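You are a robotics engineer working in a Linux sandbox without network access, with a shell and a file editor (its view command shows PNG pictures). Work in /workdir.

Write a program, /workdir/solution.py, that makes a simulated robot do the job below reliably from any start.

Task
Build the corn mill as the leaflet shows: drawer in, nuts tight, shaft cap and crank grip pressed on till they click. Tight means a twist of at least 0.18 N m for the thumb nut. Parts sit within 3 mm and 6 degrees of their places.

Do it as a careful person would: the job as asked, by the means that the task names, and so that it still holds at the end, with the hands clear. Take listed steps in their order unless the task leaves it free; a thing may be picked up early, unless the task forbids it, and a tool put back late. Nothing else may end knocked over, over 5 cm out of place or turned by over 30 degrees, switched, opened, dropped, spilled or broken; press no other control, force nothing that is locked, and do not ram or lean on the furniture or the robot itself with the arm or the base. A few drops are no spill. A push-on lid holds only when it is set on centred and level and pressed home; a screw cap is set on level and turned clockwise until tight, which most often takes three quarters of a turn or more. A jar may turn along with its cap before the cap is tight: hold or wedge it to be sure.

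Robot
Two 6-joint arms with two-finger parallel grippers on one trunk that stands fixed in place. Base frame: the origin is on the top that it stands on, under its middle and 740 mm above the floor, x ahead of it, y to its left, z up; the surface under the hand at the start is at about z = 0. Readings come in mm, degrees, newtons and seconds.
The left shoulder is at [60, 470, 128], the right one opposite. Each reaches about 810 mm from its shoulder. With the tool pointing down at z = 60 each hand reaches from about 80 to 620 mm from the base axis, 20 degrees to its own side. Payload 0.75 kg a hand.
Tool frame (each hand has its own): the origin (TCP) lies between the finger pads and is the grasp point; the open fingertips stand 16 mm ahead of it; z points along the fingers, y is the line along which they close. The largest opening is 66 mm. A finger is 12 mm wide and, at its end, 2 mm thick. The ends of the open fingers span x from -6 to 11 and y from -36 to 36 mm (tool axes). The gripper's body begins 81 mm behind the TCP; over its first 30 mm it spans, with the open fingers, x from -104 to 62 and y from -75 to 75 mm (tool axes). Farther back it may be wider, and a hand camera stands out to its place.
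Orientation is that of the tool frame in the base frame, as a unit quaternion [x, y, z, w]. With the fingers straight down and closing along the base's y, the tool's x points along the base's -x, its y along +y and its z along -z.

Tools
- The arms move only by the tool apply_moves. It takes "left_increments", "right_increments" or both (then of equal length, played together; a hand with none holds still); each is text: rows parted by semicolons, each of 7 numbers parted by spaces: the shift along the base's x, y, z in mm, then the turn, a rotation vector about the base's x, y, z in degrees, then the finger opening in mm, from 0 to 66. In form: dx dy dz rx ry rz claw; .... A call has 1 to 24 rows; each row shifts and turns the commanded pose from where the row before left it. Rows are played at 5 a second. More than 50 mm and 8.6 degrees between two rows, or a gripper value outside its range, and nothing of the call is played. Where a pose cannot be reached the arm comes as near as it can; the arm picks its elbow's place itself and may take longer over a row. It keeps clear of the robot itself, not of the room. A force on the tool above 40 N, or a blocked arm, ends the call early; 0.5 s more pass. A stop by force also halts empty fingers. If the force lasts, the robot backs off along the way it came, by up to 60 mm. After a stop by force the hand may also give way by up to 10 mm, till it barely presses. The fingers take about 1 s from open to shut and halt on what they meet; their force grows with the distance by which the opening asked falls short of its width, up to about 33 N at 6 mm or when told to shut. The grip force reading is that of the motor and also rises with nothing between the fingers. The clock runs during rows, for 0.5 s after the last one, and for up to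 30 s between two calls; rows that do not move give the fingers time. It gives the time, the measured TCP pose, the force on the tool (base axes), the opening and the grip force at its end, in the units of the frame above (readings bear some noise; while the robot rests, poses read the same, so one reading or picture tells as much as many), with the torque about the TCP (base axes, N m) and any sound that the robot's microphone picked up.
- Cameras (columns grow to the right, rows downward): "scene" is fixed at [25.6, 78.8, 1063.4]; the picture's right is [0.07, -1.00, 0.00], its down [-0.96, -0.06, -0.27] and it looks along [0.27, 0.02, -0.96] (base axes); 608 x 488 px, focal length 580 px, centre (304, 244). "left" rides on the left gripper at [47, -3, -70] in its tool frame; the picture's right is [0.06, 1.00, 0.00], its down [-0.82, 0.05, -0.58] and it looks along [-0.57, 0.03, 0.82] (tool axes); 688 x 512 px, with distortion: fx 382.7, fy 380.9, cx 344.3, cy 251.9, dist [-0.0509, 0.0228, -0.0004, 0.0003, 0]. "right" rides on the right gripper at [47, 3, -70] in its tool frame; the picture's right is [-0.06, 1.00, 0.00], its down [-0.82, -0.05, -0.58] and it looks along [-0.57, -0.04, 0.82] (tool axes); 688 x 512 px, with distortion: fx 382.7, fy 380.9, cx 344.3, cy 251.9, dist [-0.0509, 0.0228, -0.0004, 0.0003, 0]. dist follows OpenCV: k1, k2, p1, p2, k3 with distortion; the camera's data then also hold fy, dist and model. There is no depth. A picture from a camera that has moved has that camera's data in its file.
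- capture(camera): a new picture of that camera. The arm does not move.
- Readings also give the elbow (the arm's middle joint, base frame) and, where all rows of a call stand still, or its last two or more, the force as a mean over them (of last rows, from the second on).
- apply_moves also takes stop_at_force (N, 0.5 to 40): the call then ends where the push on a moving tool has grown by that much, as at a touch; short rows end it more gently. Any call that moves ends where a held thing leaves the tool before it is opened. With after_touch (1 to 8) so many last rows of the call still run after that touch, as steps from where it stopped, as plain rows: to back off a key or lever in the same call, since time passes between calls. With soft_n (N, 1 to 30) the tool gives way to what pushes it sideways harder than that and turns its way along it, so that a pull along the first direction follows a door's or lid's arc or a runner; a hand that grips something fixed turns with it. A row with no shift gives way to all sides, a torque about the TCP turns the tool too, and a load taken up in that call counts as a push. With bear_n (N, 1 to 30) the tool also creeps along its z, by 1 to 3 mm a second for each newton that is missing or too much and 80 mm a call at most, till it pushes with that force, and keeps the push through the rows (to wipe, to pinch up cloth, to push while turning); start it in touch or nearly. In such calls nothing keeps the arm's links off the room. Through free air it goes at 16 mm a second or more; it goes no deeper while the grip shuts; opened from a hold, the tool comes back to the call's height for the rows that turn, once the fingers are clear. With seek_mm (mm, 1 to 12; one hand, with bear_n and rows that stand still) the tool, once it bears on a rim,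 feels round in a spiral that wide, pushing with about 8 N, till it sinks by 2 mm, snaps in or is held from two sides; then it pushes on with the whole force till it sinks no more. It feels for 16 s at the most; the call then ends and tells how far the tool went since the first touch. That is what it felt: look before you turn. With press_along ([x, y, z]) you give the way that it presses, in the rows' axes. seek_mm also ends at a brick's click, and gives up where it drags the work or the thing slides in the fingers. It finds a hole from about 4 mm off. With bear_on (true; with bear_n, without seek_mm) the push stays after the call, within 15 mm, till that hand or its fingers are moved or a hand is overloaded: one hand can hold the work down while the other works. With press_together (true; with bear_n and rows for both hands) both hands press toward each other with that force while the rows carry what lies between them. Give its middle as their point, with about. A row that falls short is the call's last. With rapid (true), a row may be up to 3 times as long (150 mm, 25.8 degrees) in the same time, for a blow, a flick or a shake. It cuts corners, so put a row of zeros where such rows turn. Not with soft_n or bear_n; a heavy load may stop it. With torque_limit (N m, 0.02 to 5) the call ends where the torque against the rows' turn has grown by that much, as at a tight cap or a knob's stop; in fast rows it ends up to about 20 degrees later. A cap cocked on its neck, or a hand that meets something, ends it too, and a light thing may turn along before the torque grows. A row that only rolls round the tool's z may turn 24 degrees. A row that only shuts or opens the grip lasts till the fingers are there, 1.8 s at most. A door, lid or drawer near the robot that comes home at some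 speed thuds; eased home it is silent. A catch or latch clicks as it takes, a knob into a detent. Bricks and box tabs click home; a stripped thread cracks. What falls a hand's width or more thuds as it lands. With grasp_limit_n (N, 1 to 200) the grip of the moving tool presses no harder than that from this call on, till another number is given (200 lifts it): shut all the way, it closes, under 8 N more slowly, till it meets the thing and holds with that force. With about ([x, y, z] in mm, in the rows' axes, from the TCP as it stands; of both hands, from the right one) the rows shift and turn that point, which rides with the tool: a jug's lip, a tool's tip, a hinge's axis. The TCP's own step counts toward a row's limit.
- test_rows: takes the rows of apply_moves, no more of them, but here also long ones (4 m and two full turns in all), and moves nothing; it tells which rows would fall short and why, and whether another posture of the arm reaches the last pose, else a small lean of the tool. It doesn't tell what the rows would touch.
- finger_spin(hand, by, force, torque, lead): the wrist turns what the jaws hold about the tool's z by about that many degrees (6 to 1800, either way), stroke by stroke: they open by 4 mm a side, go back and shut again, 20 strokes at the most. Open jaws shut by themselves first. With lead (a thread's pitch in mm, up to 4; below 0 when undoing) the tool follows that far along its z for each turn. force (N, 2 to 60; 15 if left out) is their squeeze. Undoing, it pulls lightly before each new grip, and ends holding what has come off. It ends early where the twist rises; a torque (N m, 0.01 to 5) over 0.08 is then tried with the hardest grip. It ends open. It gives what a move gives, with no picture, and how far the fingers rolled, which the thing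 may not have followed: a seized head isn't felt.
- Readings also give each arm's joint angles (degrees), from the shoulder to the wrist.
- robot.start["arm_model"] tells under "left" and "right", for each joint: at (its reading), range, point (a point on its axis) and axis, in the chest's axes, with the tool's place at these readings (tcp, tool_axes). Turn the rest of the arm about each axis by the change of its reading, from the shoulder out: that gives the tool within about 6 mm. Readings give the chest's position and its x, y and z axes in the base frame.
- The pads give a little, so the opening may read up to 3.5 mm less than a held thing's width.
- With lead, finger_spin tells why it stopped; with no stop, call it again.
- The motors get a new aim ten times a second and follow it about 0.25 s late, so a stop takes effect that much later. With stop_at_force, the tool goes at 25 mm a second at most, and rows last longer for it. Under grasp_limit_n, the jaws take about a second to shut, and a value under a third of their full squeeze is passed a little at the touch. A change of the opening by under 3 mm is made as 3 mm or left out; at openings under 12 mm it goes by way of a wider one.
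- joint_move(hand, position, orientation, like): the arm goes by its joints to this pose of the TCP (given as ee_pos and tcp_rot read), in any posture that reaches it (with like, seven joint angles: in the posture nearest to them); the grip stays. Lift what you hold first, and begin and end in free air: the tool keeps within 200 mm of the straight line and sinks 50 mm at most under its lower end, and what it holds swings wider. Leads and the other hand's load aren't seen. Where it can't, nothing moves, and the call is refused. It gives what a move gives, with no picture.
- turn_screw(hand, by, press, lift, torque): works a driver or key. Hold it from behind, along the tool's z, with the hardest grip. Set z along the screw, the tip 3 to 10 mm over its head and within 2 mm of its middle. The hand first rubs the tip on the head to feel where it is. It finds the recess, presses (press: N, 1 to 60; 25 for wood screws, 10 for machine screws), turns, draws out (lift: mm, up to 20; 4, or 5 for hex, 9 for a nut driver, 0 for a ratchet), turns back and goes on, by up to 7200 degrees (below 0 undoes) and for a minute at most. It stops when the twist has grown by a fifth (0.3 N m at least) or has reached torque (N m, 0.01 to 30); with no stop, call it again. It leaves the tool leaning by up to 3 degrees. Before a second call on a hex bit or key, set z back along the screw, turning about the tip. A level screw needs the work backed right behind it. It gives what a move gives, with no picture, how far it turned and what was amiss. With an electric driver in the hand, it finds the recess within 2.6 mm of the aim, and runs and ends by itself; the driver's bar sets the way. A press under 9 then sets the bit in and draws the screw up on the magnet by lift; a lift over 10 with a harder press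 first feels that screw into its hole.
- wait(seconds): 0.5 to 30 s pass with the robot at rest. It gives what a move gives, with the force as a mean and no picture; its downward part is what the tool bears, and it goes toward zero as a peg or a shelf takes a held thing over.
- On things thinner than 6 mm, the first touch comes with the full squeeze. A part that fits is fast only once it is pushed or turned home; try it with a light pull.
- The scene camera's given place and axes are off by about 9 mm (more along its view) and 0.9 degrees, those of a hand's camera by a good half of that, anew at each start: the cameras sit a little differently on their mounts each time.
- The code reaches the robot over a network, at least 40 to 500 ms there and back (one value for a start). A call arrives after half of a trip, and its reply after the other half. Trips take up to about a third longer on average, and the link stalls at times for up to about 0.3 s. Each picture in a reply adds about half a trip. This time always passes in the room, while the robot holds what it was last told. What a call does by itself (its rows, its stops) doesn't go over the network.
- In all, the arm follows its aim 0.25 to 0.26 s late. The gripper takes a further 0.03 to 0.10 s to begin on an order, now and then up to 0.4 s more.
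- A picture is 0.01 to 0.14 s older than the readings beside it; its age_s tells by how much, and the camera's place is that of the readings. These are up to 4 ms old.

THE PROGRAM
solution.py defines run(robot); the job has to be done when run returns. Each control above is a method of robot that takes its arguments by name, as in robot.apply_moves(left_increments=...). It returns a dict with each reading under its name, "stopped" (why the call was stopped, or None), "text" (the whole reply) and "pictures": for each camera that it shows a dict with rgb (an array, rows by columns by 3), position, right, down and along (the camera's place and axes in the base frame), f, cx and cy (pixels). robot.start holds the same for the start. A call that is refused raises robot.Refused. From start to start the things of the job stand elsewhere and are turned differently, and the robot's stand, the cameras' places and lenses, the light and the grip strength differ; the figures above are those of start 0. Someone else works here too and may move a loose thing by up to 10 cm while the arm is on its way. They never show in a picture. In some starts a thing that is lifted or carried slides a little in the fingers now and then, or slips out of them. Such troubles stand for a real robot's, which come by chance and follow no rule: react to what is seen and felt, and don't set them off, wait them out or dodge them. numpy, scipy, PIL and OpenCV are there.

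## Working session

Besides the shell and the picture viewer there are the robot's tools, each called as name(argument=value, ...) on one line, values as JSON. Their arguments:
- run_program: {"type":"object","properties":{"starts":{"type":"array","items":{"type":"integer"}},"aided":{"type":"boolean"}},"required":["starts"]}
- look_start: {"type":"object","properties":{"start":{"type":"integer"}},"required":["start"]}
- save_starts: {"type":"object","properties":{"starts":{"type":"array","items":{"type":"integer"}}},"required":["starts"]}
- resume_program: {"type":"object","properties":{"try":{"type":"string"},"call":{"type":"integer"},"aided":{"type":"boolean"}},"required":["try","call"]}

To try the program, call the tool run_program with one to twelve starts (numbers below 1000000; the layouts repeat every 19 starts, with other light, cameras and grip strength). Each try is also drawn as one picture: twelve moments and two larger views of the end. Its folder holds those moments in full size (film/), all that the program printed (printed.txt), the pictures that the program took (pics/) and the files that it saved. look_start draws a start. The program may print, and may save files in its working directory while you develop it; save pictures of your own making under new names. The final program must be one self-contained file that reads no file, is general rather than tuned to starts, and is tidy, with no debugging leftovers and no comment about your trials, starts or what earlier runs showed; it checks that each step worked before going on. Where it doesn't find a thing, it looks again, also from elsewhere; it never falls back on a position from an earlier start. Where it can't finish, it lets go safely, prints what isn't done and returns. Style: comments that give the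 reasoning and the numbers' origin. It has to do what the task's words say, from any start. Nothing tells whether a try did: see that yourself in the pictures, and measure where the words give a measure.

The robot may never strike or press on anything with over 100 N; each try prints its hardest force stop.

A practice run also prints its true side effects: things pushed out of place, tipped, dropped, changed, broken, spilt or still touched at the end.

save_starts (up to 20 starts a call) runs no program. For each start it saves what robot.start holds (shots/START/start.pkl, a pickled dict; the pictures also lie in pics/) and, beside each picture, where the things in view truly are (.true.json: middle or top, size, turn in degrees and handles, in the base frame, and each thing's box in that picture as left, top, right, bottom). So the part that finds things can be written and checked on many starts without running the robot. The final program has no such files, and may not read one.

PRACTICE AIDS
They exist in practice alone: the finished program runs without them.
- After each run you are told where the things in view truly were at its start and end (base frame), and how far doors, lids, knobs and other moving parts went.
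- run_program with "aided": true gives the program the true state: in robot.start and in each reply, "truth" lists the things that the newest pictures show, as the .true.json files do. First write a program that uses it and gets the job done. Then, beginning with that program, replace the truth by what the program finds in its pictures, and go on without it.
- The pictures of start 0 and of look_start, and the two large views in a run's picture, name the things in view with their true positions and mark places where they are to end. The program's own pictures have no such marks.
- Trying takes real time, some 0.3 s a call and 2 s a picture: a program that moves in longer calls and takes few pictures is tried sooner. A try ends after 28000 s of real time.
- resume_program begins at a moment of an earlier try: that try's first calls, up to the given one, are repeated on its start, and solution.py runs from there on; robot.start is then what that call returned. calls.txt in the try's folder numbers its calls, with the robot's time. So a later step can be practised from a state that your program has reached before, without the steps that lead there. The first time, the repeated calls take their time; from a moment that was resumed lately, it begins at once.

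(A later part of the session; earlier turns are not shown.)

```bash
cd /workdir && cat src/40_parts.py src/50_arm.py src/55_room.py src/60_survey.py
```

```text
# ------------------------------------------------------------------------------------ the mill's parts

ROD, ROD_TOP, PIN_TOP, DECK = 58.1, 184.0, 104.0, 75.5
DECK_SHAPE = Shape([box(-73, 73, -67, 67, 66, DECK, crease=0.3),
                    Lathe([(30, DECK), (30, 83.5, 0.5), (25.3, 83.5, 0.5), (25.3, DECK, -1)], weight=0.5)])
BODY = Shape([
    DECK_SHAPE,
    box(-78, 78, -65, 73, 2, 13.5, bevel=3, foot=0.3, weight=0.6),
    box(-69.7, -53.3, -65, 65, 12.5, 67, crease=0.5, weight=0.6),
    box(53.3, 69.7, -65, 65, 12.5, 67, crease=0.5, weight=0.6),
    box(-54, 54, 53, 65, 12.5, 67, weight=0),
    Lathe([(3.8, 73, -1), (3.8, PIN_TOP - 2), (2.3, PIN_TOP), (0, PIN_TOP)], weight=0.5),
    Line([(-69.7, 65, 13.5), (69.7, 65, 13.5)], (0, 1, 0), 0.5),
    *(Line([(s * 53.3, -65, 13.5), (s * 69.7, -65, 13.5)], (0, -1, 0), 0.5) for s in (-1, 1)),
    *(Line([(s * 69.7, -65, 13.5), (s * 69.7, 65, 13.5)], (s, 0, 0), 0.5) for s in (-1, 1)),
    *(Lathe([(3.8, DECK), (3.8, ROD_TOP - 2), (2.6, ROD_TOP), (0, ROD_TOP)], pose(at=(s * ROD, 0, 0))) for s in (-1, 1))])


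def tube(radius, bore, height):
    return Lathe([(bore, 0, -1), (radius, 0), (radius, height, 0.5), (bore, height, 0.7), (bore, 0, -1)])


def pointing(at, yaw, lean=0.0, toward=None):
    """A tool pose with the fingers down and the camera looking along the bearing yaw. The
    fingertips are then swung out by lean, toward that bearing unless another is given."""
    out = heading(yaw if toward is None else toward)
    return pose(turn(lean * np.cross(out, UP)) @ turn([0, 0, yaw]) @ np.diag([-1.0, 1.0, -1.0]), at)


def pinch(at, yaw, lean=0.0, toward=None):
    """The tool pose that has the middle of the fingertips' ends at a point."""
    return pointing(at, yaw, lean, toward) @ pose(at=(-3.5, 0, -16))


def round_holds(tips, step=15, leans=(0, 12, 24)):
    """Ways to take a turned part, with the fingertips `tips` above its foot. A leaning hand
    turns about a point 6 mm up the pads, so that they stay on the part."""
    return [pinch((0, 0, tips + 6), yaw, lean) @ pose(at=(0, 0, 6)) for lean in leans for yaw in range(0, 360, step)]


class Kind:
    """What is known of a part: its shape (origin at its foot, as it stands in the mill), the room
    that it takes (blocks: x, y, half length, half width, corner radius, top), the width at
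    which it is held, the tool poses that hold it, and the turn after which it is the same again."""

    def __init__(self, name, shape, blocks, width=0.0, holds=(), period=360.0):
        self.name, self.shape, self.width, self.holds, self.period = name, shape, width, holds, period
        self.blocks = np.array(blocks, float).reshape(-1, 6)
        self.height, self.round = self.blocks[:, 5].max(), period < 20


def turned(name, solid, width, holds, period=15.0):
    return Kind(name, Shape([solid]), [(0, 0, 0, 0, *solid.rz.max(axis=0))], width, holds, period)


MILL = Kind("mill body", BODY, [(0, 4, 75, 66, 3, 13.5), (0, 0, 72, 66, 1, DECK), (0, 0, 0, 0, 30, 83.5),
                                (0, 0, 0, 0, 3.8, PIN_TOP), (ROD, 0, 0, 0, 3.8, ROD_TOP), (-ROD, 0, 0, 0, 3.8, ROD_TOP)])
DRAWER = Kind("drawer", Shape([
    box(-51, 51, -48, 70.5, 0, 49, bevel=1.2, crease=0.2, foot=0.6),
    Line([(-47, -44, 49), (47, -44, 49), (47, 66.5, 49), (-47, 66.5, 49), (-47, -44, 49)], weight=0.5),
    Lathe([(4.5, 0), (4.5, 9, -1), (11, 11), (11, 19, 0.3), (8, 22), (0, 22)], pose(turn([90, 0, 0]), (0, -48, 25)))]),
    [(0, 11, 50, 58, 1, 49), (0, -59, 0, 0, 11, 36)], 4.0,
    [pinch((side * 23, -46, 25), 90 + side * 90) for side in (-1, 1)])
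SPRING = turned("spring", Lathe([(5.1, 0, -1), (6.9, 0), (7.9, 1), (7.9, 13), (6.9, 14), (5.1, 13, 0.7), (5.1, 0, -1)]),
                15.8, round_holds(5))
SHAFT = Kind("burr shaft", Shape([Lathe([(0, 0), (15, 0), (8.4, 27, 0.5), (4.75, 27, -1), (4.75, 100.7), (3.9, 100.7, -1),
                                         (3.9, 115), (2.8, 115, -1), (2.8, 124.5), (1.8, 126), (0, 126)])]),
             [(0, 0, 0, 0, 15, 27), (0, 0, 0, 0, 4.8, 126)], 7.2, round_holds(102.5), 15.0)
RING = turned("ring burr", tube(23.8, 16, 40), 47.6, round_holds(31))
HOPPER = Kind("hopper", Shape([Lathe([(24.1, 0, -1), (27.4, 0), (27.4, 32, -1), (43.2, 59), (43.2, 64, 0.3), (40.4, 64, 0.5),
                                      (40.4, 60, -1), (24.1, 34, 0.5), (24.1, 0, -1)])]),
              [(0, 0, 0, 0, 43.2, 64)], 4.5,
              [pinch(heading(side) * 32.5 + 46 * UP, side + way, 27, side + 180) for side in range(0, 360, 15) for way in (-90, 90)], 15.0)
PILLAR = turned("pillar", tube(7.9, 5.2, 78), 15.8, round_holds(61))
BRIDGE = Kind("bridge", Shape([box(-72, 72, -12, 12, 0, 12, crease=0.3, foot=0.6), Line(circle(0, 0, 12, 5.7)),
                               Line(circle(ROD, 0, 12, 4.9)), Line(circle(-ROD, 0, 12, 4.9))]),
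              [(0, 0, 71, 11, 1, 12)], 24.0, [pinch((0, 0, 2.5), yaw) for yaw in (0, 180)], 180.0)
NUT = turned("thumb nut", tube(12.4, 4.1, 16), 25.0, [hold @ pose(at=(3.5, 0, 0)) for hold in round_holds(4)])
COLLAR = turned("collar", tube(16.7, 5.4, 22), 33.4, round_holds(8))
CRANK = Kind("crank", Shape([
    Lathe([(0, 0), (10.7, 0), (10.7, 16, 0.4), (0, 16)]), Line(circle(0, 0, 16, 4.46, 6)),
    Prism([(5, 6.7), (5, -6.7)] + [(81 + 6.7 * np.sin(a), -6.7 * np.cos(a)) for a in np.radians(range(0, 181, 30))],
          0, 8.4, bevel=0.8, foot=0.6),
    Lathe([(3.8, 8.4), (3.8, 23), (3.1, 24), (0, 24)], pose(at=(79.5, 0, 0)))]),
    [(0, 0, 0, 0, 10.7, 16), (43, 0, 38, 0, 6.7, 8.4), (79.5, 0, 0, 0, 3.8, 24)], 21.4,
    [pointing((0, 0, 19.5), yaw) for yaw in (0, 180)])
GRIP = turned("crank grip", Lathe([(0, 0), (10.9, 0), (10.9, 18, -1), (15, 22), (15, 32, 0.3), (9, 37), (0, 37)]),
              30.0, round_holds(19))
CAP = turned("shaft cap", Lathe([(0, 0), (8.9, 0), (8.9, 13.2), (5, 17), (0, 17)]), 17.8, round_holds(4.5))


def tray(name, rim):
    """A tray of 300 x 220 mm with round corners; its floor is 4 mm above the table."""
    def border(inset, z):
        return np.vstack([circle(x * 132, y * 92, z, 18 - inset, 16, a)[:5] for x, y, a in
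                          ((1, 1, 0), (-1, 1, 90), (-1, -1, 180), (1, -1, 270))] + [(150 - inset, 92, z)])
    return Kind(name, Shape([Line(border(0, rim - 1))]), [(0, 0, 132, 92, 18, rim)], period=180.0)


BURR_TRAY, DRAWER_TRAY = tray("burr tray", 20), tray("drawer tray", 12)
TRAY_FLOOR = 4.0
KIT = (DRAWER, SPRING, SHAFT, RING, HOPPER, PILLAR, PILLAR, BRIDGE, NUT, NUT, COLLAR, CRANK, GRIP, CAP)


# ------------------------------------------------------------------------------------------- arms

JOINTS = [0, 1, 3, 4, 5, 6]    # the third of the seven readings belongs to no joint


class Trouble(Exception):
    """A step did not go as meant."""


class Chain:
    """An arm's kinematics, from the model that the robot gives at the start."""

    def __init__(self, start, hand):
        model = start["arm_model"][hand]
        chest = pose(np.array(start["chest axes"], float).T, start["chest position"])
        self.at, self.range = (np.array(model[k], float)[JOINTS] for k in ("at", "range"))
        self.points = carry(chest, np.array(model["point"])[JOINTS])
        self.axes = unit(np.array(model["axis"])[JOINTS] @ chest[:3, :3].T)
        u, _, v = np.linalg.svd(np.array(model["tool_axes"]).T)
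        self.tool = chest @ pose(u @ v, model["tcp"])
        self.cross = np.array([np.cross(np.eye(3), a) for a in self.axes])

    def forward(self, q):
        """The tool's pose, how it moves with a degree of each joint, and where the joints are."""
        T, points, axes = np.eye(4), np.zeros((6, 3)), np.zeros((6, 3))
        for k, a in enumerate(np.radians(q - self.at)):
            points[k], axes[k] = T[:3, :3] @ self.points[k] + T[:3, 3], T[:3, :3] @ self.axes[k]
            rot = np.eye(3) + np.sin(a) * self.cross[k] + (1 - np.cos(a)) * self.cross[k] @ self.cross[k]
            T = T @ pose(rot, self.points[k] - rot @ self.points[k])
        T = T @ self.tool
        return T, np.vstack([np.radians(np.cross(axes, T[:3, 3] - points).T), axes.T]), points

    def solve(self, goal, q):
        """The joint angles nearest to q that give this pose, or None."""
        for _ in range(40):
            T, slope, _ = self.forward(q)
            miss = gap(goal, T)
            if np.abs(miss).max() < 0.003:
                return wrap(q)
            step = np.linalg.solve(slope.T @ slope + 1e-4 * np.eye(6), slope.T @ miss)
            q = q + step * min(1.0, 15 / np.abs(step).max())
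        return None


class Arm:
    """One arm. Its joints rest anywhere within a band of friction round their orders, so it keeps
    track of that band and orders each joint to the band's far side. `errors` holds what the
    pictures have told about the readings: six joint offsets and the camera's misplacement."""

    def __init__(self, robot, hand):
        self.robot, self.hand = robot, hand
        self.chain = Chain(robot.start, hand)
        self.shoulder = self.chain.points[1]
        self.errors = np.zeros(12)
        self.mount = None                                         # the camera's pose in the tool frame
        self.held, self.hold = None, None                         # a thing, and its pose in the tool frame
        self.band = np.array([0.1, 0.7, 0.1, 0.15, 0.15, 0.1])    # half widths, degrees
        self.droop = np.zeros(6)                                  # the band's middle less the order
        self.snaps = 0                                            # how often something was heard to snap in
        self.take(robot.start)
        self.order, self.claw = self.q.copy(), min(self.width, 66.0)

    def take(self, reply):
        self.reply = reply
        self.snaps += any(word in str(reply.get("heard")) for word in ("snap", "click"))
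        self.read = pose(Rotation.from_quat(reply[self.hand + "_tcp_rot"]).as_matrix(), reply[self.hand + "_ee_pos"])
        self.width = reply[self.hand + "_grip_width"]
        self.force = np.array(reply[self.hand + "_force"], float)
        # The TCP's place is read more finely than the joints, so it refines them.
        q = np.array(reply[self.hand + "_joint angles"], float)[JOINTS]
        T, slope, _ = self.chain.forward(q)
        self.q = q + np.linalg.pinv(slope[:3]) @ (self.read[:3, 3] - T[:3, 3])
        return reply

    def truly(self, q):
        """Where the tool is when the joints read q."""
        return self.chain.forward(q + self.errors[:6])[0] @ nudged(np.eye(4), self.errors[6:])

    @property
    def tool(self):
        return self.truly(self.q)

    def range_to(self, point):
        return float(np.linalg.norm((point - self.shoulder)[:2]))

    def joints_for(self, goal, stretch=594.0):
        """The readings at which the tool has this pose, or None. The wrist, 200 mm behind the TCP,
        is kept within `stretch` of the shoulder; the straight arm would give 606 mm."""
        wrist = carry(goal, (0, 0, -200))
        if np.linalg.norm(wrist - self.shoulder) > stretch or self.range_to(wrist) < 110:
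            return None
        # Start from an elbow-up posture that faces the goal.
        near = np.array([bearing(wrist - self.shoulder) * self.chain.axes[0, 2], 0, 80, 0, 80, 0.0])
        T, slope, _ = self.chain.forward(near)
        near[5] = gap(goal, T)[3:] @ slope[3:, 5]
        q = self.chain.solve(goal @ inverse(nudged(np.eye(4), self.errors[6:])), near)
        if q is None:
            return None
        q = q - self.errors[:6]
        inside = np.all((q > self.chain.range[:, 0] + 4) & (q < self.chain.range[:, 1] - 4))
        return q if inside and q[4] > 15 else None

    def call(self, name, **arguments):
        return self.take(getattr(self.robot, name)(**arguments))

    def play(self, steps, claw=None, **options):
        """Play rows of six numbers each; tell why they were stopped, if they were."""
        self.claw = self.claw if claw is None else float(np.clip(claw, 0, 66))
        rows = [" ".join(f"{x:.3f}" for x in (*step, self.claw)) for step in steps]
        for k in range(0, len(rows), 24):
            reply = self.call("apply_moves", **{self.hand + "_increments": ";".join(rows[k:k + 24])}, **options)
            if reply["stopped"]:
                self.order = self.q.copy()
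                return reply["stopped"]
        return None

    def between(self, a, b, shares):
        """Poses on the way from joints a to joints b. The TCP goes straight, and the tool turns as
        it would if all joints moved evenly, which keeps the wrist within its range."""
        first, last = (self.chain.forward(q)[0][:3, 3] for q in (a, b))
        return [pose(self.chain.forward(a + s * (b - a))[0][:3, :3], first + s * (last - first)) for s in shares]

    def steer(self, q, pace=45.0, learn=True, **options):
        """Go to where the joints read q, easing in and out, by `pace` mm a row at most."""
        way = np.where(np.abs(q - self.q) > 0.04, np.sign(q - self.q), 0)
        order = np.where(way != 0, q - self.droop + way * self.band, self.order)
        marks = self.between(self.order, order, np.linspace(0, 1, 9))
        steps = np.array([gap(b, a) for a, b in zip(marks, marks[1:])]).reshape(8, 2, 3)
        length, angle = 8 * np.linalg.norm(steps, axis=2).max(axis=0)
        s = np.linspace(0, 1, 2 + int(1.5 * max(length / pace, angle / 8.2)))
        poses = self.between(self.order, order, s * s * (3 - 2 * s))
        before, self.order = self.q, order
        stopped = self.play([gap(b, a) for a, b in zip(poses, poses[1:])] + [np.zeros(6)], **options)
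        if learn and not stopped:
            self.learn(before, way)
        return stopped

    def learn(self, before, way):
        lag = self.q - self.order
        moved = (self.q - before) * way > 0.05
        middle = np.where(moved, lag + way * self.band, np.clip(self.droop, lag - self.band, lag + self.band))
        # After a long move the load is a new one; after a short one half the miss is chance.
        self.droop = self.droop + (middle - self.droop) * (1.0 if np.abs(self.q - before).max() > 6 else 0.5)

    def move(self, goal, pace=45.0, **options):
        q = self.joints_for(goal, 601.0)
        if q is None:
            raise Trouble(f"the {self.hand} hand cannot reach {np.round(goal[:3, 3])}")
        return self.steer(q, pace, **options)

    def go(self, goal, pace=45.0, **options):
        """A move that has to run to its end."""
        stopped = self.move(goal, pace, **options)
        if stopped:
            raise Trouble(f"the {self.hand} hand was stopped: {stopped}")

    def settle(self, goal, point=(0, 0, 16), within=0.6, tries=6):
        """Creep up to a pose till a point of the tool frame is that near its place, sideways."""
        for _ in range(tries):
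            miss = carry(goal, point) - carry(self.tool, point)
            if np.hypot(*miss[:2]) < within and abs(miss[2]) < 1 + within and np.abs(gap(goal, self.tool)[3:]).max() < 0.4 + within / 2:
                break
            self.go(goal, 20)

    def advance(self, goal, way, step, give, press=False, learn=True):
        """Go on to a pose in short steps along `way`; with `press`, till something bears against
        the hand. Tell how far short of the pose it came. The arm gives by about 1 mm a newton,
        so it is taken as held up once it lags by `give` mm."""
        lead = left = (goal - self.tool)[:3, 3] @ way
        while True:
            lead, droop = max(lead - step, -give - 3 if press else min(-1.0, lead - 2)), self.droop
            self.go(shifted(goal, -lead * way), 14, learn=learn)
            left = (goal - self.tool)[:3, 3] @ way
            if left - lead > 2:
                self.droop = droop
            if left - lead > give or left < (-3 if press else 1) or lead <= -give - 3:
                return left

    def relax(self):
        """Stop pushing: order the joints to where they are."""
        poses = self.between(self.order, self.q - self.droop, (0, 0.5, 1))
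        self.order = self.q - self.droop
        self.play([gap(b, a) for a, b in zip(poses, poses[1:])])

    def roll(self, angle, step=23.5, **options):
        """Turn the hand about its own axis, by the last joint alone."""
        rows = max(1, int(np.ceil(abs(angle) / step)))
        axis = self.chain.forward(self.order)[1][3:, 5]
        self.order = self.order + np.r_[np.zeros(5), angle]
        return self.play([np.r_[0, 0, 0, axis * angle / rows]] * rows + [np.zeros(6)], **options)

    def grip(self, claw):
        self.play([np.zeros(6)], claw)
        return self.width


# -------------------------------------------------------------------------------------- clearance

# Blocks are rows of x, y, yaw, half length, half width, corner radius and top.
MAST = [(0, 0, 0, 0, 0, 52, 70), (0, 0, 0, 0, 0, 34, 130), (-35, 0, 0, 0, 0, 30, 240), (-80, 0, 0, 0, 0, 30, 700)]


class Thing:
    """One real part or tray: where it was last seen, and whether it sits in the mill."""

    def __init__(self, kind, place=None):
        self.kind, self.place = kind, place
        self.seat = None       # its pose in the mill, once it is on it
        self.lost_at = None    # where to begin looking for it

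    @property
    def fitted(self):
        return self.seat is not None

    def lose(self, near=None):
        self.lost_at, self.place, self.seat = self.at if near is None else near, None, None

    @property
    def at(self):
        return self.place[:3, 3]

    def seen_as(self):
        return self.kind.shape.at(self.place)

    def blocks(self, place=None):
        place = self.place if place is None else place
        b = self.kind.blocks
        if lean_of(place) > 20:
            # Lying, it is covered by discs.
            p = carry(place, skin(self.kind))
            return np.c_[p[:, :2], np.zeros((len(p), 3)), np.full(len(p), 4.0), p[:, 2]]
        p = carry(place, np.c_[b[:, :2], b[:, 5]])
        return np.c_[p[:, :2], np.full(len(b), yaw_of(place)), b[:, 2:5], p[:, 2]]


@functools.lru_cache(None)
def skin(kind):
    """Points round a part's blocks, at its foot and at their tops."""
    out = []
    for x, y, a, b, r, top in kind.blocks:
        us, vs = (np.linspace(-h, h, 1 + int(np.ceil(h / 6))) for h in (a, b))
        edge = [(u, v) for u in us for v in vs if abs(u) == a or abs(v) == b]
        ring = circle(0, 0, 0, r, max(4, int(r / 1.5)))[:-1, :2]
        flat = (np.array(edge)[:, None] + ring).reshape(-1, 2) + (x, y)
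        out += [np.c_[flat, np.full(len(flat), z)] for z in (0, top)]
    return np.vstack(out)


@functools.lru_cache(None)
def hand_skin(width):
    """Points on the underside of a hand (tool frame): the wedge-shaped fingers, the rail that
    they run on, the housing beyond it and the camera before it."""
    def sheet(x0, x1, y, z):
        return [(u, v, z) for u in np.linspace(x0, x1, 1 + int((x1 - x0) / 9)) for v in np.linspace(-y, y, 1 + int(y / 4.5))]
    points = sheet(-35, 30, 76, -81) + sheet(-105, -35, 30, -81) + sheet(36, 63, 16, -58)
    for up in (0, 5, 10, 17, 25, 35, 45, 55, 70, 85):
        for x in np.linspace(max(-2 - 0.37 * up, -30), min(9 + 0.22 * up, 25), 3 + up // 15):
            points += [(x, side * (width / 2 + y), 16 - up) for side in (-1, 1) for y in (0, min(2 + 0.44 * up, 38))]
    return np.array(points)


def rooms(points, blocks):
    """How far each point stays clear of the blocks (below 0: it lies in one)."""
    d = points[..., None, :2] - blocks[:, :2]
    c, s = np.cos(np.radians(blocks[:, 2])), np.sin(np.radians(blocks[:, 2]))
    u = np.abs(d[..., 0] * c + d[..., 1] * s) - blocks[:, 3]
    v = np.abs(d[..., 1] * c - d[..., 0] * s) - blocks[:, 4]
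    beside = np.hypot(np.maximum(u, 0), np.maximum(v, 0)) + np.minimum(np.maximum(u, v), 0) - blocks[:, 5]
    return np.maximum(beside, points[..., None, 2] - blocks[:, 6]).min(axis=-1, initial=np.inf)


def room(points, blocks):
    return float(rooms(points, blocks).min())


def table_room(points, blocks):
    """The same along the table, whatever the heights."""
    return rooms(points * (1, 1, 0) - 999 * UP, blocks)


def grid(xs, ys):
    return np.array([(x, y, 0.0) for x in xs for y in ys])


def arm_room(arm, q, blocks):
    """The same for the wrist and the forearm, taken as 45 mm thick round their middle line."""
    T, _, joints = arm.chain.forward(q + arm.errors[:6])
    line = np.vstack([np.linspace(joints[2], joints[4], 12), np.linspace(joints[4], carry(T, (0, 0, -130)), 4)])
    return room(line, blocks) - 45


# ------------------------------------------------------------------------------------ calibration

# How far the readings may be off: the six joints (degrees), then the camera's place on the hand.
ERROR_DOUBT = np.array([1.5, 0.8, 1.0, 4.0, 2.0, 3.5, 1.5, 1.0, 1.5, 0.5, 0.5, 0.6])
# What is left of a hand's pose error once those are known (play and flex), mm and degrees.
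LEFT_OVER = np.array([0.4, 0.4, 0.4, 0.1, 0.1, 0.1])


def lever(arm):
    """How a step of a rigid thing at one point shows at another, `arm` away."""
    M = np.eye(6)
    M[:3, 3:] = -np.radians(np.cross(np.eye(3), arm))
    return M


class Mark:
    """A thing that stands still on a level top, at a known height, and serves as a landmark."""

    def __init__(self, place, height=0.0):
        self.place, self.height = place, height


class Survey:
    """Finds the arms' reading errors together with the landmarks' places: a landmark has to come
    out level, on the table and at one place from wherever either hand sees it."""

    def __init__(self, arms):
        self.arms, self.marks, self.sightings = list(arms), [], []
        self.doubt = np.diag(np.tile(ERROR_DOUBT, 2) ** 2)

    def slope(self, arm, q, point):
        """How something seen at a point moves with that arm's errors."""
        T, joints, _ = arm.chain.forward(q + arm.errors[:6])
        return lever(point - T[:3, 3]) @ np.c_[joints, np.kron(np.eye(2), T[:3, :3])]

    def unsure(self, arm, point):
        """The covariance of the pose that this arm's camera would now give for a thing at point."""
        k = 12 * self.arms.index(arm)
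        slope, move = self.slope(arm, arm.q, point), lever(point - arm.tool[:3, 3])
        return slope @ self.doubt[k:k + 12, k:k + 12] @ slope.T + move @ np.diag(LEFT_OVER ** 2) @ move.T

    def add(self, view, mark, found):
        if mark not in self.marks:
            self.marks.append(mark)
        move = lever(found.place[:3, 3] - view.tool[:3, 3])
        weight = np.linalg.inv(np.linalg.inv(found.known + 1e-6 * np.eye(6)) + move @ np.diag(LEFT_OVER ** 2) @ move.T)
        self.sightings.append((view.arm, view.q, inverse(view.tool) @ found.place, weight, mark))
        for _ in range(3):
            self.improve()

    def improve(self):
        size = 24 + 6 * len(self.marks)
        prior = np.r_[np.tile(ERROR_DOUBT, 2), np.tile([300, 300, 0.3, 0.08, 0.08, 300], len(self.marks))] ** -2.0
        now = np.concatenate([a.errors for a in self.arms] + [
            np.r_[0, 0, m.place[2, 3] - m.height, swing(UP, m.place[:3, 2])] for m in self.marks])
        normal, pull = np.diag(prior), prior * now
        for arm, q, relative, weight, mark in self.sightings:
            seen = arm.truly(q) @ relative
            miss, slope = gap(seen, mark.place), np.zeros((6, size))
            a, m = 12 * self.arms.index(arm), 24 + 6 * self.marks.index(mark)
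            slope[:, a:a + 12], slope[:, m:m + 6] = self.slope(arm, q, seen[:3, 3]), -np.eye(6)
            # A sighting that fits much worse than it should counts for less.
            weight = weight / max(1.0, np.sqrt(miss @ weight @ miss) / 4)
            normal += slope.T @ weight @ slope
            pull += slope.T @ weight @ miss
        self.doubt = np.linalg.inv(normal)
        step = -self.doubt @ pull
        for k, arm in enumerate(self.arms):
            arm.errors = arm.errors + step[12 * k:12 * k + 12]
        for k, mark in enumerate(self.marks):
            mark.place = nudged(mark.place, step[24 + 6 * k:30 + 6 * k])


def snap(arm):
    """A picture from a hand's camera, placed by that arm's corrected pose."""
    picture = arm.robot.capture(camera=arm.hand)["pictures"][arm.hand]
    if arm.mount is None:
        arm.mount = find_mount(arm, picture)
    view = View(picture, arm.tool @ arm.mount)
    view.arm, view.q, view.tool = arm, arm.q, arm.tool
    hide_fingers(view, view.tool, arm.width)
    return view


def find_mount(arm, picture):
    """The camera's place on the hand, from where it sees the fingers. It is given least well
    along its view, so that depth is searched."""
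    given = inverse(arm.read) @ View(picture).place
    view, shape = View(picture, given), fingers(arm.width)
    tries = [slide(view, shape, pose(at=given[:3, 2] * depth), 12, blur=2) for depth in range(-18, 19, 4)]
    found = fit([view], shape, np.eye(4), [6, 6, 6, 0.3, 0.3, 0.3], start=max(tries, key=lambda t: t[1])[0])
    return inverse(found.place) @ given


def lock_on(view, shape, core, guess, doubt, reach, behind=(), good=0.7):
    """Fit a big shape whose pose is known only roughly: first its core is slid over the picture,
    under a few leans, since the camera itself may lean by some degrees more than is read."""
    best = Fit(guess)
    for lean in ((0, 0), (4, 0), (-4, 0), (0, 4), (0, -4)):
        leaned = nudged(guess, np.r_[0, 0, 0, lean, 0], guess[:3, 3] + DECK * UP)
        start = slide(view, core, leaned, reach, behind, (-6, 0, 6), 2)[0]
        found = fit([view], shape, guess, doubt, behind, (12, 10, 8, 5, 3, 2), start, 7)
        best = max(best, found, key=lambda f: f.share)
        if best.share > good:
            break
    return fit([view], shape, guess, doubt, behind, (3, 2), best.place)
```

```bash
cd /workdir && cat src/70_bench.py src/72_look.py src/78_hands.py
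```

```text
# ------------------------------------------------------------------------------- getting about

def drawn_back(tool, rise):
    """A pose `rise` higher, to which the fingers slide along their pads."""
    along = UP - tool[:3, 1] * tool[2, 1]
    return shifted(tool, along * rise / along[2])


def raised(arm, tool, height):
    """That pose at no less than this height, drawn in or out as far as the arm's reach demands."""
    if height <= tool[2, 3]:
        return tool
    inward = unit((arm.shoulder - tool[:3, 3]) * (1, 1, 0))
    for back in (0, 10, 20, 30, 45, 60, -20, -40, -70):
        up = shifted(tool, (height - tool[2, 3]) * UP + back * inward)
        if arm.joints_for(up) is not None:
            return up
    return None


class Bench:
    """The two arms and all that stands between them."""

    def __init__(self, robot):
        self.robot = robot
        self.arms = self.left, self.right = Arm(robot, "left"), Arm(robot, "right")
        self.mill = Thing(MILL)
        self.trays = [Thing(BURR_TRAY), Thing(DRAWER_TRAY)]
        self.parts = [Thing(kind) for kind in KIT]

    def blocks(self, *without):
        """All that is in the way, but for some things and what the hands hold."""
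        rows = [MAST] + [[(*arm.shoulder[:2], 0, 0, 0, 105, 40), (*arm.shoulder[:2], 0, 0, 0, 70, 170)] for arm in self.arms]
        tray = self.trays[1].place
        if tray is not None:
            # The leaflet stands just behind the drawer's tray and leans back.
            back = heading(wrap(yaw_of(tray), 180))
            rows.append([(*(tray[:3, 3] + (212 + 0.25 * z) * back)[:2], bearing(back), 50, 230, 0, z + 60) for z in range(0, 300, 60)])
        without += (self.left.held, self.right.held)
        return np.vstack(rows + [t.blocks() for t in [self.mill] + self.trays + self.parts if t.place is not None and t not in without])

    def floor(self, points):
        """The height of what things stand on there."""
        trays = np.vstack([np.zeros((0, 7))] + [t.blocks() for t in self.trays if t.place is not None])
        return TRAY_FLOOR * (table_room(points, trays) < -3)

    @staticmethod
    def clear(arm, tool, width, blocks, load=None):
        """How much room a hand at this pose would have; far below 0 if it is out of reach."""
        q = arm.joints_for(tool, 597.0)
        if q is None:
            return -999.0
        points = carry(tool, hand_skin(round(width)) if load is None else np.vstack([hand_skin(round(width)), load]))
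        near = blocks[np.hypot(*(blocks[:, :2] - tool[:2, 3]).T) < 190 + blocks[:, 3:6].sum(axis=1)]
        return min(room(points, near), arm_room(arm, q, blocks))

    def route(self, arm, goal, width):
        """Poses that lead up, over and down to the goal, as low and straight as leaves a finger's
        width of room. Where there is not that much, the roomiest way is taken."""
        start, blocks = arm.tool, self.blocks()
        load = None if arm.held is None else carry(arm.hold, skin(arm.held.kind))

        def room_along(stops, least):
            space = 12.0
            for ends in zip(stops, stops[1:]):
                a, b = (arm.q if T is start else arm.joints_for(T, 601.0) for T in ends)
                if a is None or b is None:
                    return -999.0
                count = 3 + int(max(np.linalg.norm(gap(*ends)[:3]) / 20, abs(a[5] - b[5]) / 14))
                for T in arm.between(a + arm.errors[:6], b + arm.errors[:6], np.linspace(0, 1, count)[1:-1]):
                    lowest = carry(T, [(0, 0, 16)] if load is None else load)[:, 2].min()
                    space = min(space, lowest, self.clear(arm, T, width, blocks, load))
                    if space <= least:
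                        return space
            return space

        best = (1.0, None)
        for swerve in (0, -110, 110):
            for height in np.arange(min(start[2, 3], goal[2, 3]), 400, 16):
                stops = [raised(arm, T, height) for T in (start, goal)]
                if any(T is None for T in stops):
                    continue
                if swerve:
                    ends = [arm.q if T is start else arm.joints_for(T, 601.0) for T in stops]
                    middle = arm.between(*(q + arm.errors[:6] for q in ends), [0.5])[0]
                    stops.insert(1, shifted(middle, swerve * unit((middle[:3, 3] - arm.shoulder) * (1, 1, 0))))
                space = room_along(stops, best[0])
                if space > best[0]:
                    best = (space, stops)
                if space >= 12:
                    return stops
        return best[1]

    def travel(self, arm, goal, claw=None):
        stops = None if arm.joints_for(goal, 601.0) is None else self.route(arm, goal, max(arm.width, claw or 0))
        if stops is None:
            raise Trouble(f"the {arm.hand} hand has no free way to {np.round(goal[:3, 3])}")
        pace = 45 if arm.held is None else 32
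        if np.abs(gap(stops[0], arm.tool)).max() > 4:
            arm.go(stops[0], pace)
        for stop in stops[1:]:
            if np.abs(gap(stop, goal)).max() > 4:
                arm.go(stop, pace, claw=claw)
        arm.go(goal, pace, claw=claw)

    def clear_for(self, arm):
        """Take the other hand out of this one's way, to its own side."""
        other = self.right if arm is self.left else self.left
        side = np.sign(other.shoulder[1])
        if other.tool[1, 3] * side < 310 or other.tool[2, 3] < 190:
            self.travel(other, pointing((250, 350 * side, 230), -30 * side))


# ---------------------------------------------------------------------------------------- looking

def doubt_at(place, pivot, along, about):
    """The covariance of a pose that may be off along and about the axes of `pivot`."""
    M = lever(place[:3, 3] - pivot[:3, 3]) @ np.kron(np.eye(2), pivot[:3, :3])
    return M @ np.diag(np.r_[along, about] ** 2.0) @ M.T


def levelled(place, z=None):
    return upright(*place[:2, 3], place[2, 3] if z is None else z, yaw_of(place))


class Lookout(Bench):
    """Measures things that are about where they are expected."""

    def __init__(self, robot):
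        super().__init__(robot)
        self.survey, self.mark = Survey(self.arms), None

    def view_of(self, arm, point, side=0.0, drop=200.0):
        """A pose, `drop` above a point, from which the hand's camera shows it just below the
        fingertips, or farther up between them where the arm cannot get that near."""
        out, blocks = bearing(point - arm.shoulder) + side, self.blocks()
        for back in (0, 20, 40, 70, 100, 140, -40, -80):
            for lean in (0, 12, 24):
                tool = pointing(point + drop * UP - (0.43 * drop + back + 3.5 * lean) * heading(out), out, lean)
                if arm.joints_for(tool) is not None and self.clear(arm, tool, 66, blocks) > 15:
                    return tool
        return None

    def look_at(self, arm, point, side=0.0, drop=200.0):
        """A picture of a point, or None if the hand cannot get to see it from that side."""
        tool = self.view_of(arm, point, side, drop)
        if tool is None or self.route(arm, tool, 66) is None:
            return None
        self.clear_for(arm)
        self.travel(arm, tool, 66 if arm.held is None else None)
        return snap(arm)

    def screens(self, view, *without):
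        """The shapes that may hide something in this picture."""
        held = view.arm.held
        things = [t for t in [self.mill] + self.parts if (t.fitted or t is self.mill) and t.place is not None and t not in without]
        shapes = [t.seen_as() for t in things if np.linalg.norm((t.at - view.eye)[:2]) < 400]
        return shapes + ([] if held is None or held in without else [held.kind.shape.at(view.tool @ view.arm.hold)])

    def put_mill(self, place):
        for part in self.parts:
            if part.seat is not None:
                part.place = place @ part.seat
        self.mill.place = place

    def sight_mill(self, view, loose=False):
        """Measure the mill's body in a picture, which also teaches the arm its reading errors.
        Tell whether it was there, or None if the picture could not show enough of it."""
        guess, behind = self.mill.place if self.mark is None else self.mark.place, self.screens(view, self.mill)
        if len(view.outline(BODY, guess, behind, 4.0)[0]) < 45:
            return None
        doubt = 4 * self.survey.unsure(view.arm, guess[:3, 3]) + np.diag([1.5, 1.5, 0.5, 0.2, 0.2, 1.0]) ** 2
        found = Fit(guess) if loose else fit([view], BODY, guess, doubt, behind, (8, 5, 3, 2))
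        if found.share < 0.6:
            found = lock_on(view, BODY, DECK_SHAPE, guess, doubt + np.diag([30, 30, 0, 0, 0, 10]) ** 2, 45, behind)
        note("mill", found.share, found.count, gap(found.place, guess), view=view, items=[(BODY, found.place, behind)])
        if found.share < 0.55 or found.count < 25:
            return False
        off = gap(found.place, guess)
        if self.mark is None or off @ np.linalg.solve(doubt, off) > 12:
            self.mark = Mark(levelled(found.place, 0.0))    # it stands somewhere new
        self.survey.add(view, self.mark, found)
        # The picture moves with the arm's corrected pose. The mill is then taken just as this
        # picture shows it, which leaves the arm's play out of the moves that follow.
        self.put_mill(view.arm.tool @ inverse(view.tool) @ found.place)
        view.tool, view.place = view.arm.tool, view.arm.tool @ view.arm.mount
        return True

    def study_mill(self, arm, sides, loose=False):
        """Measure the mill from several sides; tell in how many pictures it was found."""
        seen = 0
        for side in sides:
            view = self.look_at(arm, self.mill.at + 60 * UP, side, 215)
            seen += view is not None and bool(self.sight_mill(view, loose and not seen))
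        return seen

    def sight(self, view, thing, reach=14.0):
        """Measure a loose thing that is about where it was seen last."""
        guess, shape = thing.place, thing.kind.shape
        behind = self.screens(view, thing)
        start = slide(view, shape, guess, reach, behind, (0,) if thing.kind.round else (-5, 0, 5))[0]
        doubt = self.survey.unsure(view.arm, guess[:3, 3]) + np.diag([reach, reach, 0.5, 0.3, 0.3, 6.0]) ** 2
        found = fit([view], shape, guess, doubt, behind, (6, 4, 3, 2), start, size_doubt=0.01)
        note("sight " + thing.kind.name, found.share, found.count, gap(found.place, guess), view=view, items=[(shape, found.place, behind)])
        if found.share < 0.35 or found.count < 12:
            return False
        spin = 0 if thing.kind.round else gap(found.place, guess)[5]
        thing.place = pose(turn(spin * UP) @ guess[:3, :3], found.place[:3, 3])
        return True

    def sight_held(self, view):
        """Measure how the held thing lies between the fingers."""
        arm = view.arm
        shape, guess = arm.held.kind.shape, view.tool @ arm.hold
        pads, behind = view.tool @ pose(at=(3, 0, 10)), self.screens(view, arm.held)
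        doubt = doubt_at(guess, pads, (1.5, 0.7, 1.0), (1.0, 1.5, 1.0))
        found = fit([view], shape, guess, doubt, behind, (8, 5, 3, 2, 2), size_doubt=0.01)
        if found.share < 0.55:
            # It may have slid or swung in the grip.
            doubt = doubt_at(guess, pads, (5.0, 1.0, 6.0), (2.0, 10.0, 3.0))
            for angle in (0, -6, 6, -14, 14):
                swung = nudged(guess, np.r_[0, 0, 0, angle * pads[:3, 1]], pads[:3, 3])
                start = slide(view, shape, swung, 10, behind)[0]
                other = fit([view], shape, guess, doubt, behind, (8, 5, 3, 2, 2), start, size_doubt=0.01)
                if other.share > found.share + 0.12:
                    found = other
        note("held " + arm.held.kind.name, found.share, found.count, arm.width, gap(inverse(view.tool) @ found.place, arm.hold), view=view, items=[(shape, found.place, behind)])
        if found.share < 0.3:
            raise Trouble(f"the {arm.held.kind.name} is not seen between the fingers")
        arm.hold = inverse(view.tool) @ found.place

    def sight_fitted(self, view, thing):
        """Where a part is that has just been let go on the mill, or None if it is not seen."""
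        guess, behind, shape = thing.place, self.screens(view, thing), thing.kind.shape
        doubt = np.diag([1.0, 1.0, 6.0, 2.0, 2.0, 3.0]) ** 2
        tries = [fit([view], shape, guess, doubt, behind, (5, 3, 2), shifted(guess, z * UP), size_doubt=0.01) for z in (0, 4, 8, 13, 19)]
        found = max(tries, key=lambda f: f.share - 0.008 * abs(f.place[2, 3] - guess[2, 3]))
        note("fitted " + thing.kind.name, found.share, found.count, gap(found.place, guess), view=view, items=[(shape, found.place, behind)])
        return found.place if found.share > 0.3 and found.count > 8 else None


# ----------------------------------------------------------------------------- taking and putting

def opening(kind):
    return min(66.0, kind.width + 18)


def hover(thing, tool):
    """How far above its hold a hand waits, with the fingertips just over the thing's top."""
    return max(14.0, thing.blocks()[:, 6].max() + 14 - carry(tool, (3.5, 0, 16))[2])


class Hands(Finder):
    def awkwardness(self, arm, tool, rise, width, blocks):
        """What speaks against working at this pose and `rise` above it: little room, a twisted
        wrist, a stretched arm, a leaning hand."""
        high = drawn_back(tool, rise)
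        if arm.joints_for(high) is None:
            return np.inf
        space = min(self.clear(arm, T, width, blocks) for T in (tool, high))
        if space < 1:
            return np.inf
        q, stretch = arm.joints_for(tool, 601.0), np.linalg.norm(carry(high, (0, 0, -200)) - arm.shoulder)
        return (2 * max(0, 10 - space) + abs(q[5]) / 25 + max(0, abs(q[5]) - 150) + abs(q[3]) / 6
                + max(0, stretch - 560) / 3 + (180 - lean_of(tool)) / 3)

    def choose(self, arm, thing, places, rise, extra=lambda tool: 0):
        """The best way to hold a thing, given where it is and the places where it may go."""
        kind, blocks = thing.kind, self.blocks(thing, *self.trays)
        costs, best = {}, (np.inf, None, None)
        for hold in kind.holds:
            tool = thing.place @ hold
            if (180 - lean_of(tool)) / 1.5 > best[0]:
                continue
            first = self.awkwardness(arm, tool, hover(thing, tool), opening(kind), blocks)
            for place in places if first < best[0] else ():
                tool = place @ hold
                key = tuple(np.round(tool[:3].ravel(), 1))
                if key not in costs:
                    costs[key] = self.awkwardness(arm, tool, rise, kind.width + 9, blocks) + extra(tool)
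                if first + costs[key] < best[0]:
                    best = (first + costs[key], hold, place)
        if best[1] is None:
            raise Trouble(f"the {arm.hand} hand finds no way to take the {kind.name}")
        return best[1:]

    def pick(self, arm, thing, hold):
        kind = thing.kind
        rise = hover(thing, thing.place @ hold)
        self.clear_for(arm)
        self.travel(arm, drawn_back(thing.place @ hold, rise), opening(kind))
        if not self.sight(snap(arm), thing):
            thing.lose()
            raise Trouble(f"the {kind.name} is no longer where it was")
        goal = thing.place @ hold
        arm.settle(drawn_back(goal, rise - 6), within=1.5, tries=3)
        arm.go(drawn_back(goal, 3), 12)
        arm.settle(goal, within=0.9, tries=4)
        width = arm.grip(0)
        if not max(0.8, kind.width - 4.5) < width < kind.width + 4:
            arm.grip(opening(kind))
            arm.go(drawn_back(goal, rise), 20)
            thing.lose()
            raise Trouble(f"the fingers closed to {width:.1f} mm on the {kind.name}")
        # Closing centres the thing between the pads.
        arm.held, arm.hold = thing, inverse(arm.tool) @ thing.place
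        arm.hold[1, 3] = inverse(hold)[1, 3]
        thing.seat = None
        arm.go(shifted(goal, 24 * UP), 15)    # clear of the tray's pegs

    def let_go(self, arm, rise):
        thing, tool = arm.held, arm.tool
        thing.place = tool @ arm.hold
        arm.relax()
        arm.grip(thing.kind.width + 10)
        arm.held = None
        arm.go(drawn_back(tool, rise), 20)

    def put(self, arm, place):
        """Stand the held thing on the table."""
        thing = arm.held
        self.travel(arm, shifted(place, 14 * UP) @ inverse(arm.hold))
        self.sight_held(snap(arm))
        goal = place @ inverse(arm.hold)
        arm.go(shifted(goal, 5 * UP), 15)
        arm.advance(goal, -UP, 2.5, 4.0, press=True)
        thing.place = place
        self.let_go(arm, hover(thing, goal))
        thing.place = shifted(place, (thing.at - place[:3, 3]) * (1, 1, 0))

    def spots(self, mill_at, blocks):
        """Points of the table that both hands reach, and what speaks against each as a place to
        hand over, with the mill at mill_at: a long reach, little room, the mill under the arm."""
        points = grid(range(105, 340, 15), range(-90, 100, 15))
        reach = np.max([np.linalg.norm((points - arm.shoulder)[:, :2], axis=1) for arm in self.arms], axis=0)
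        space = table_room(points, blocks)
        to_mill = (np.asarray(mill_at)[..., None, :] - points)[..., :2]
        to_shoulder = unit((self.left.shoulder - points)[:, :2])
        beside = np.abs(to_mill[..., 0] * to_shoulder[:, 1] - to_mill[..., 1] * to_shoulder[:, 0])
        apart = np.linalg.norm(to_mill, axis=-1)
        cost = (reach - 470) / 2 + 2 * np.maximum(0, reach - 530) + np.maximum(0, 65 - space) + np.maximum(0, 190 - apart)
        return points, cost + np.maximum(0, 100 - beside) / 3 + 999 * ((space < 35) | (apart < 135))

    def hand_over(self, thing):
        """The right hand stands a part on the table where the left hand can take it."""
        blocks = self.blocks(thing)
        points, costs = self.spots(self.mill.at, self.blocks(thing, self.mill))
        for k in np.argsort(costs)[:24:3]:
            places = [upright(*points[k], yaw) for yaw in range(0, 360, 15)]
            places = [T for T in places if room(carry(T, skin(thing.kind)), blocks) > 15]
            try:
                hold, place = self.choose(self.right, thing, places, 35)
                self.choose(self.left, Thing(thing.kind, place), [place], 0)
            except Trouble:
                continue
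            self.pick(self.right, thing, hold)
            return self.put(self.right, place)
        raise Trouble(f"there is no place to hand over the {thing.kind.name}")
```

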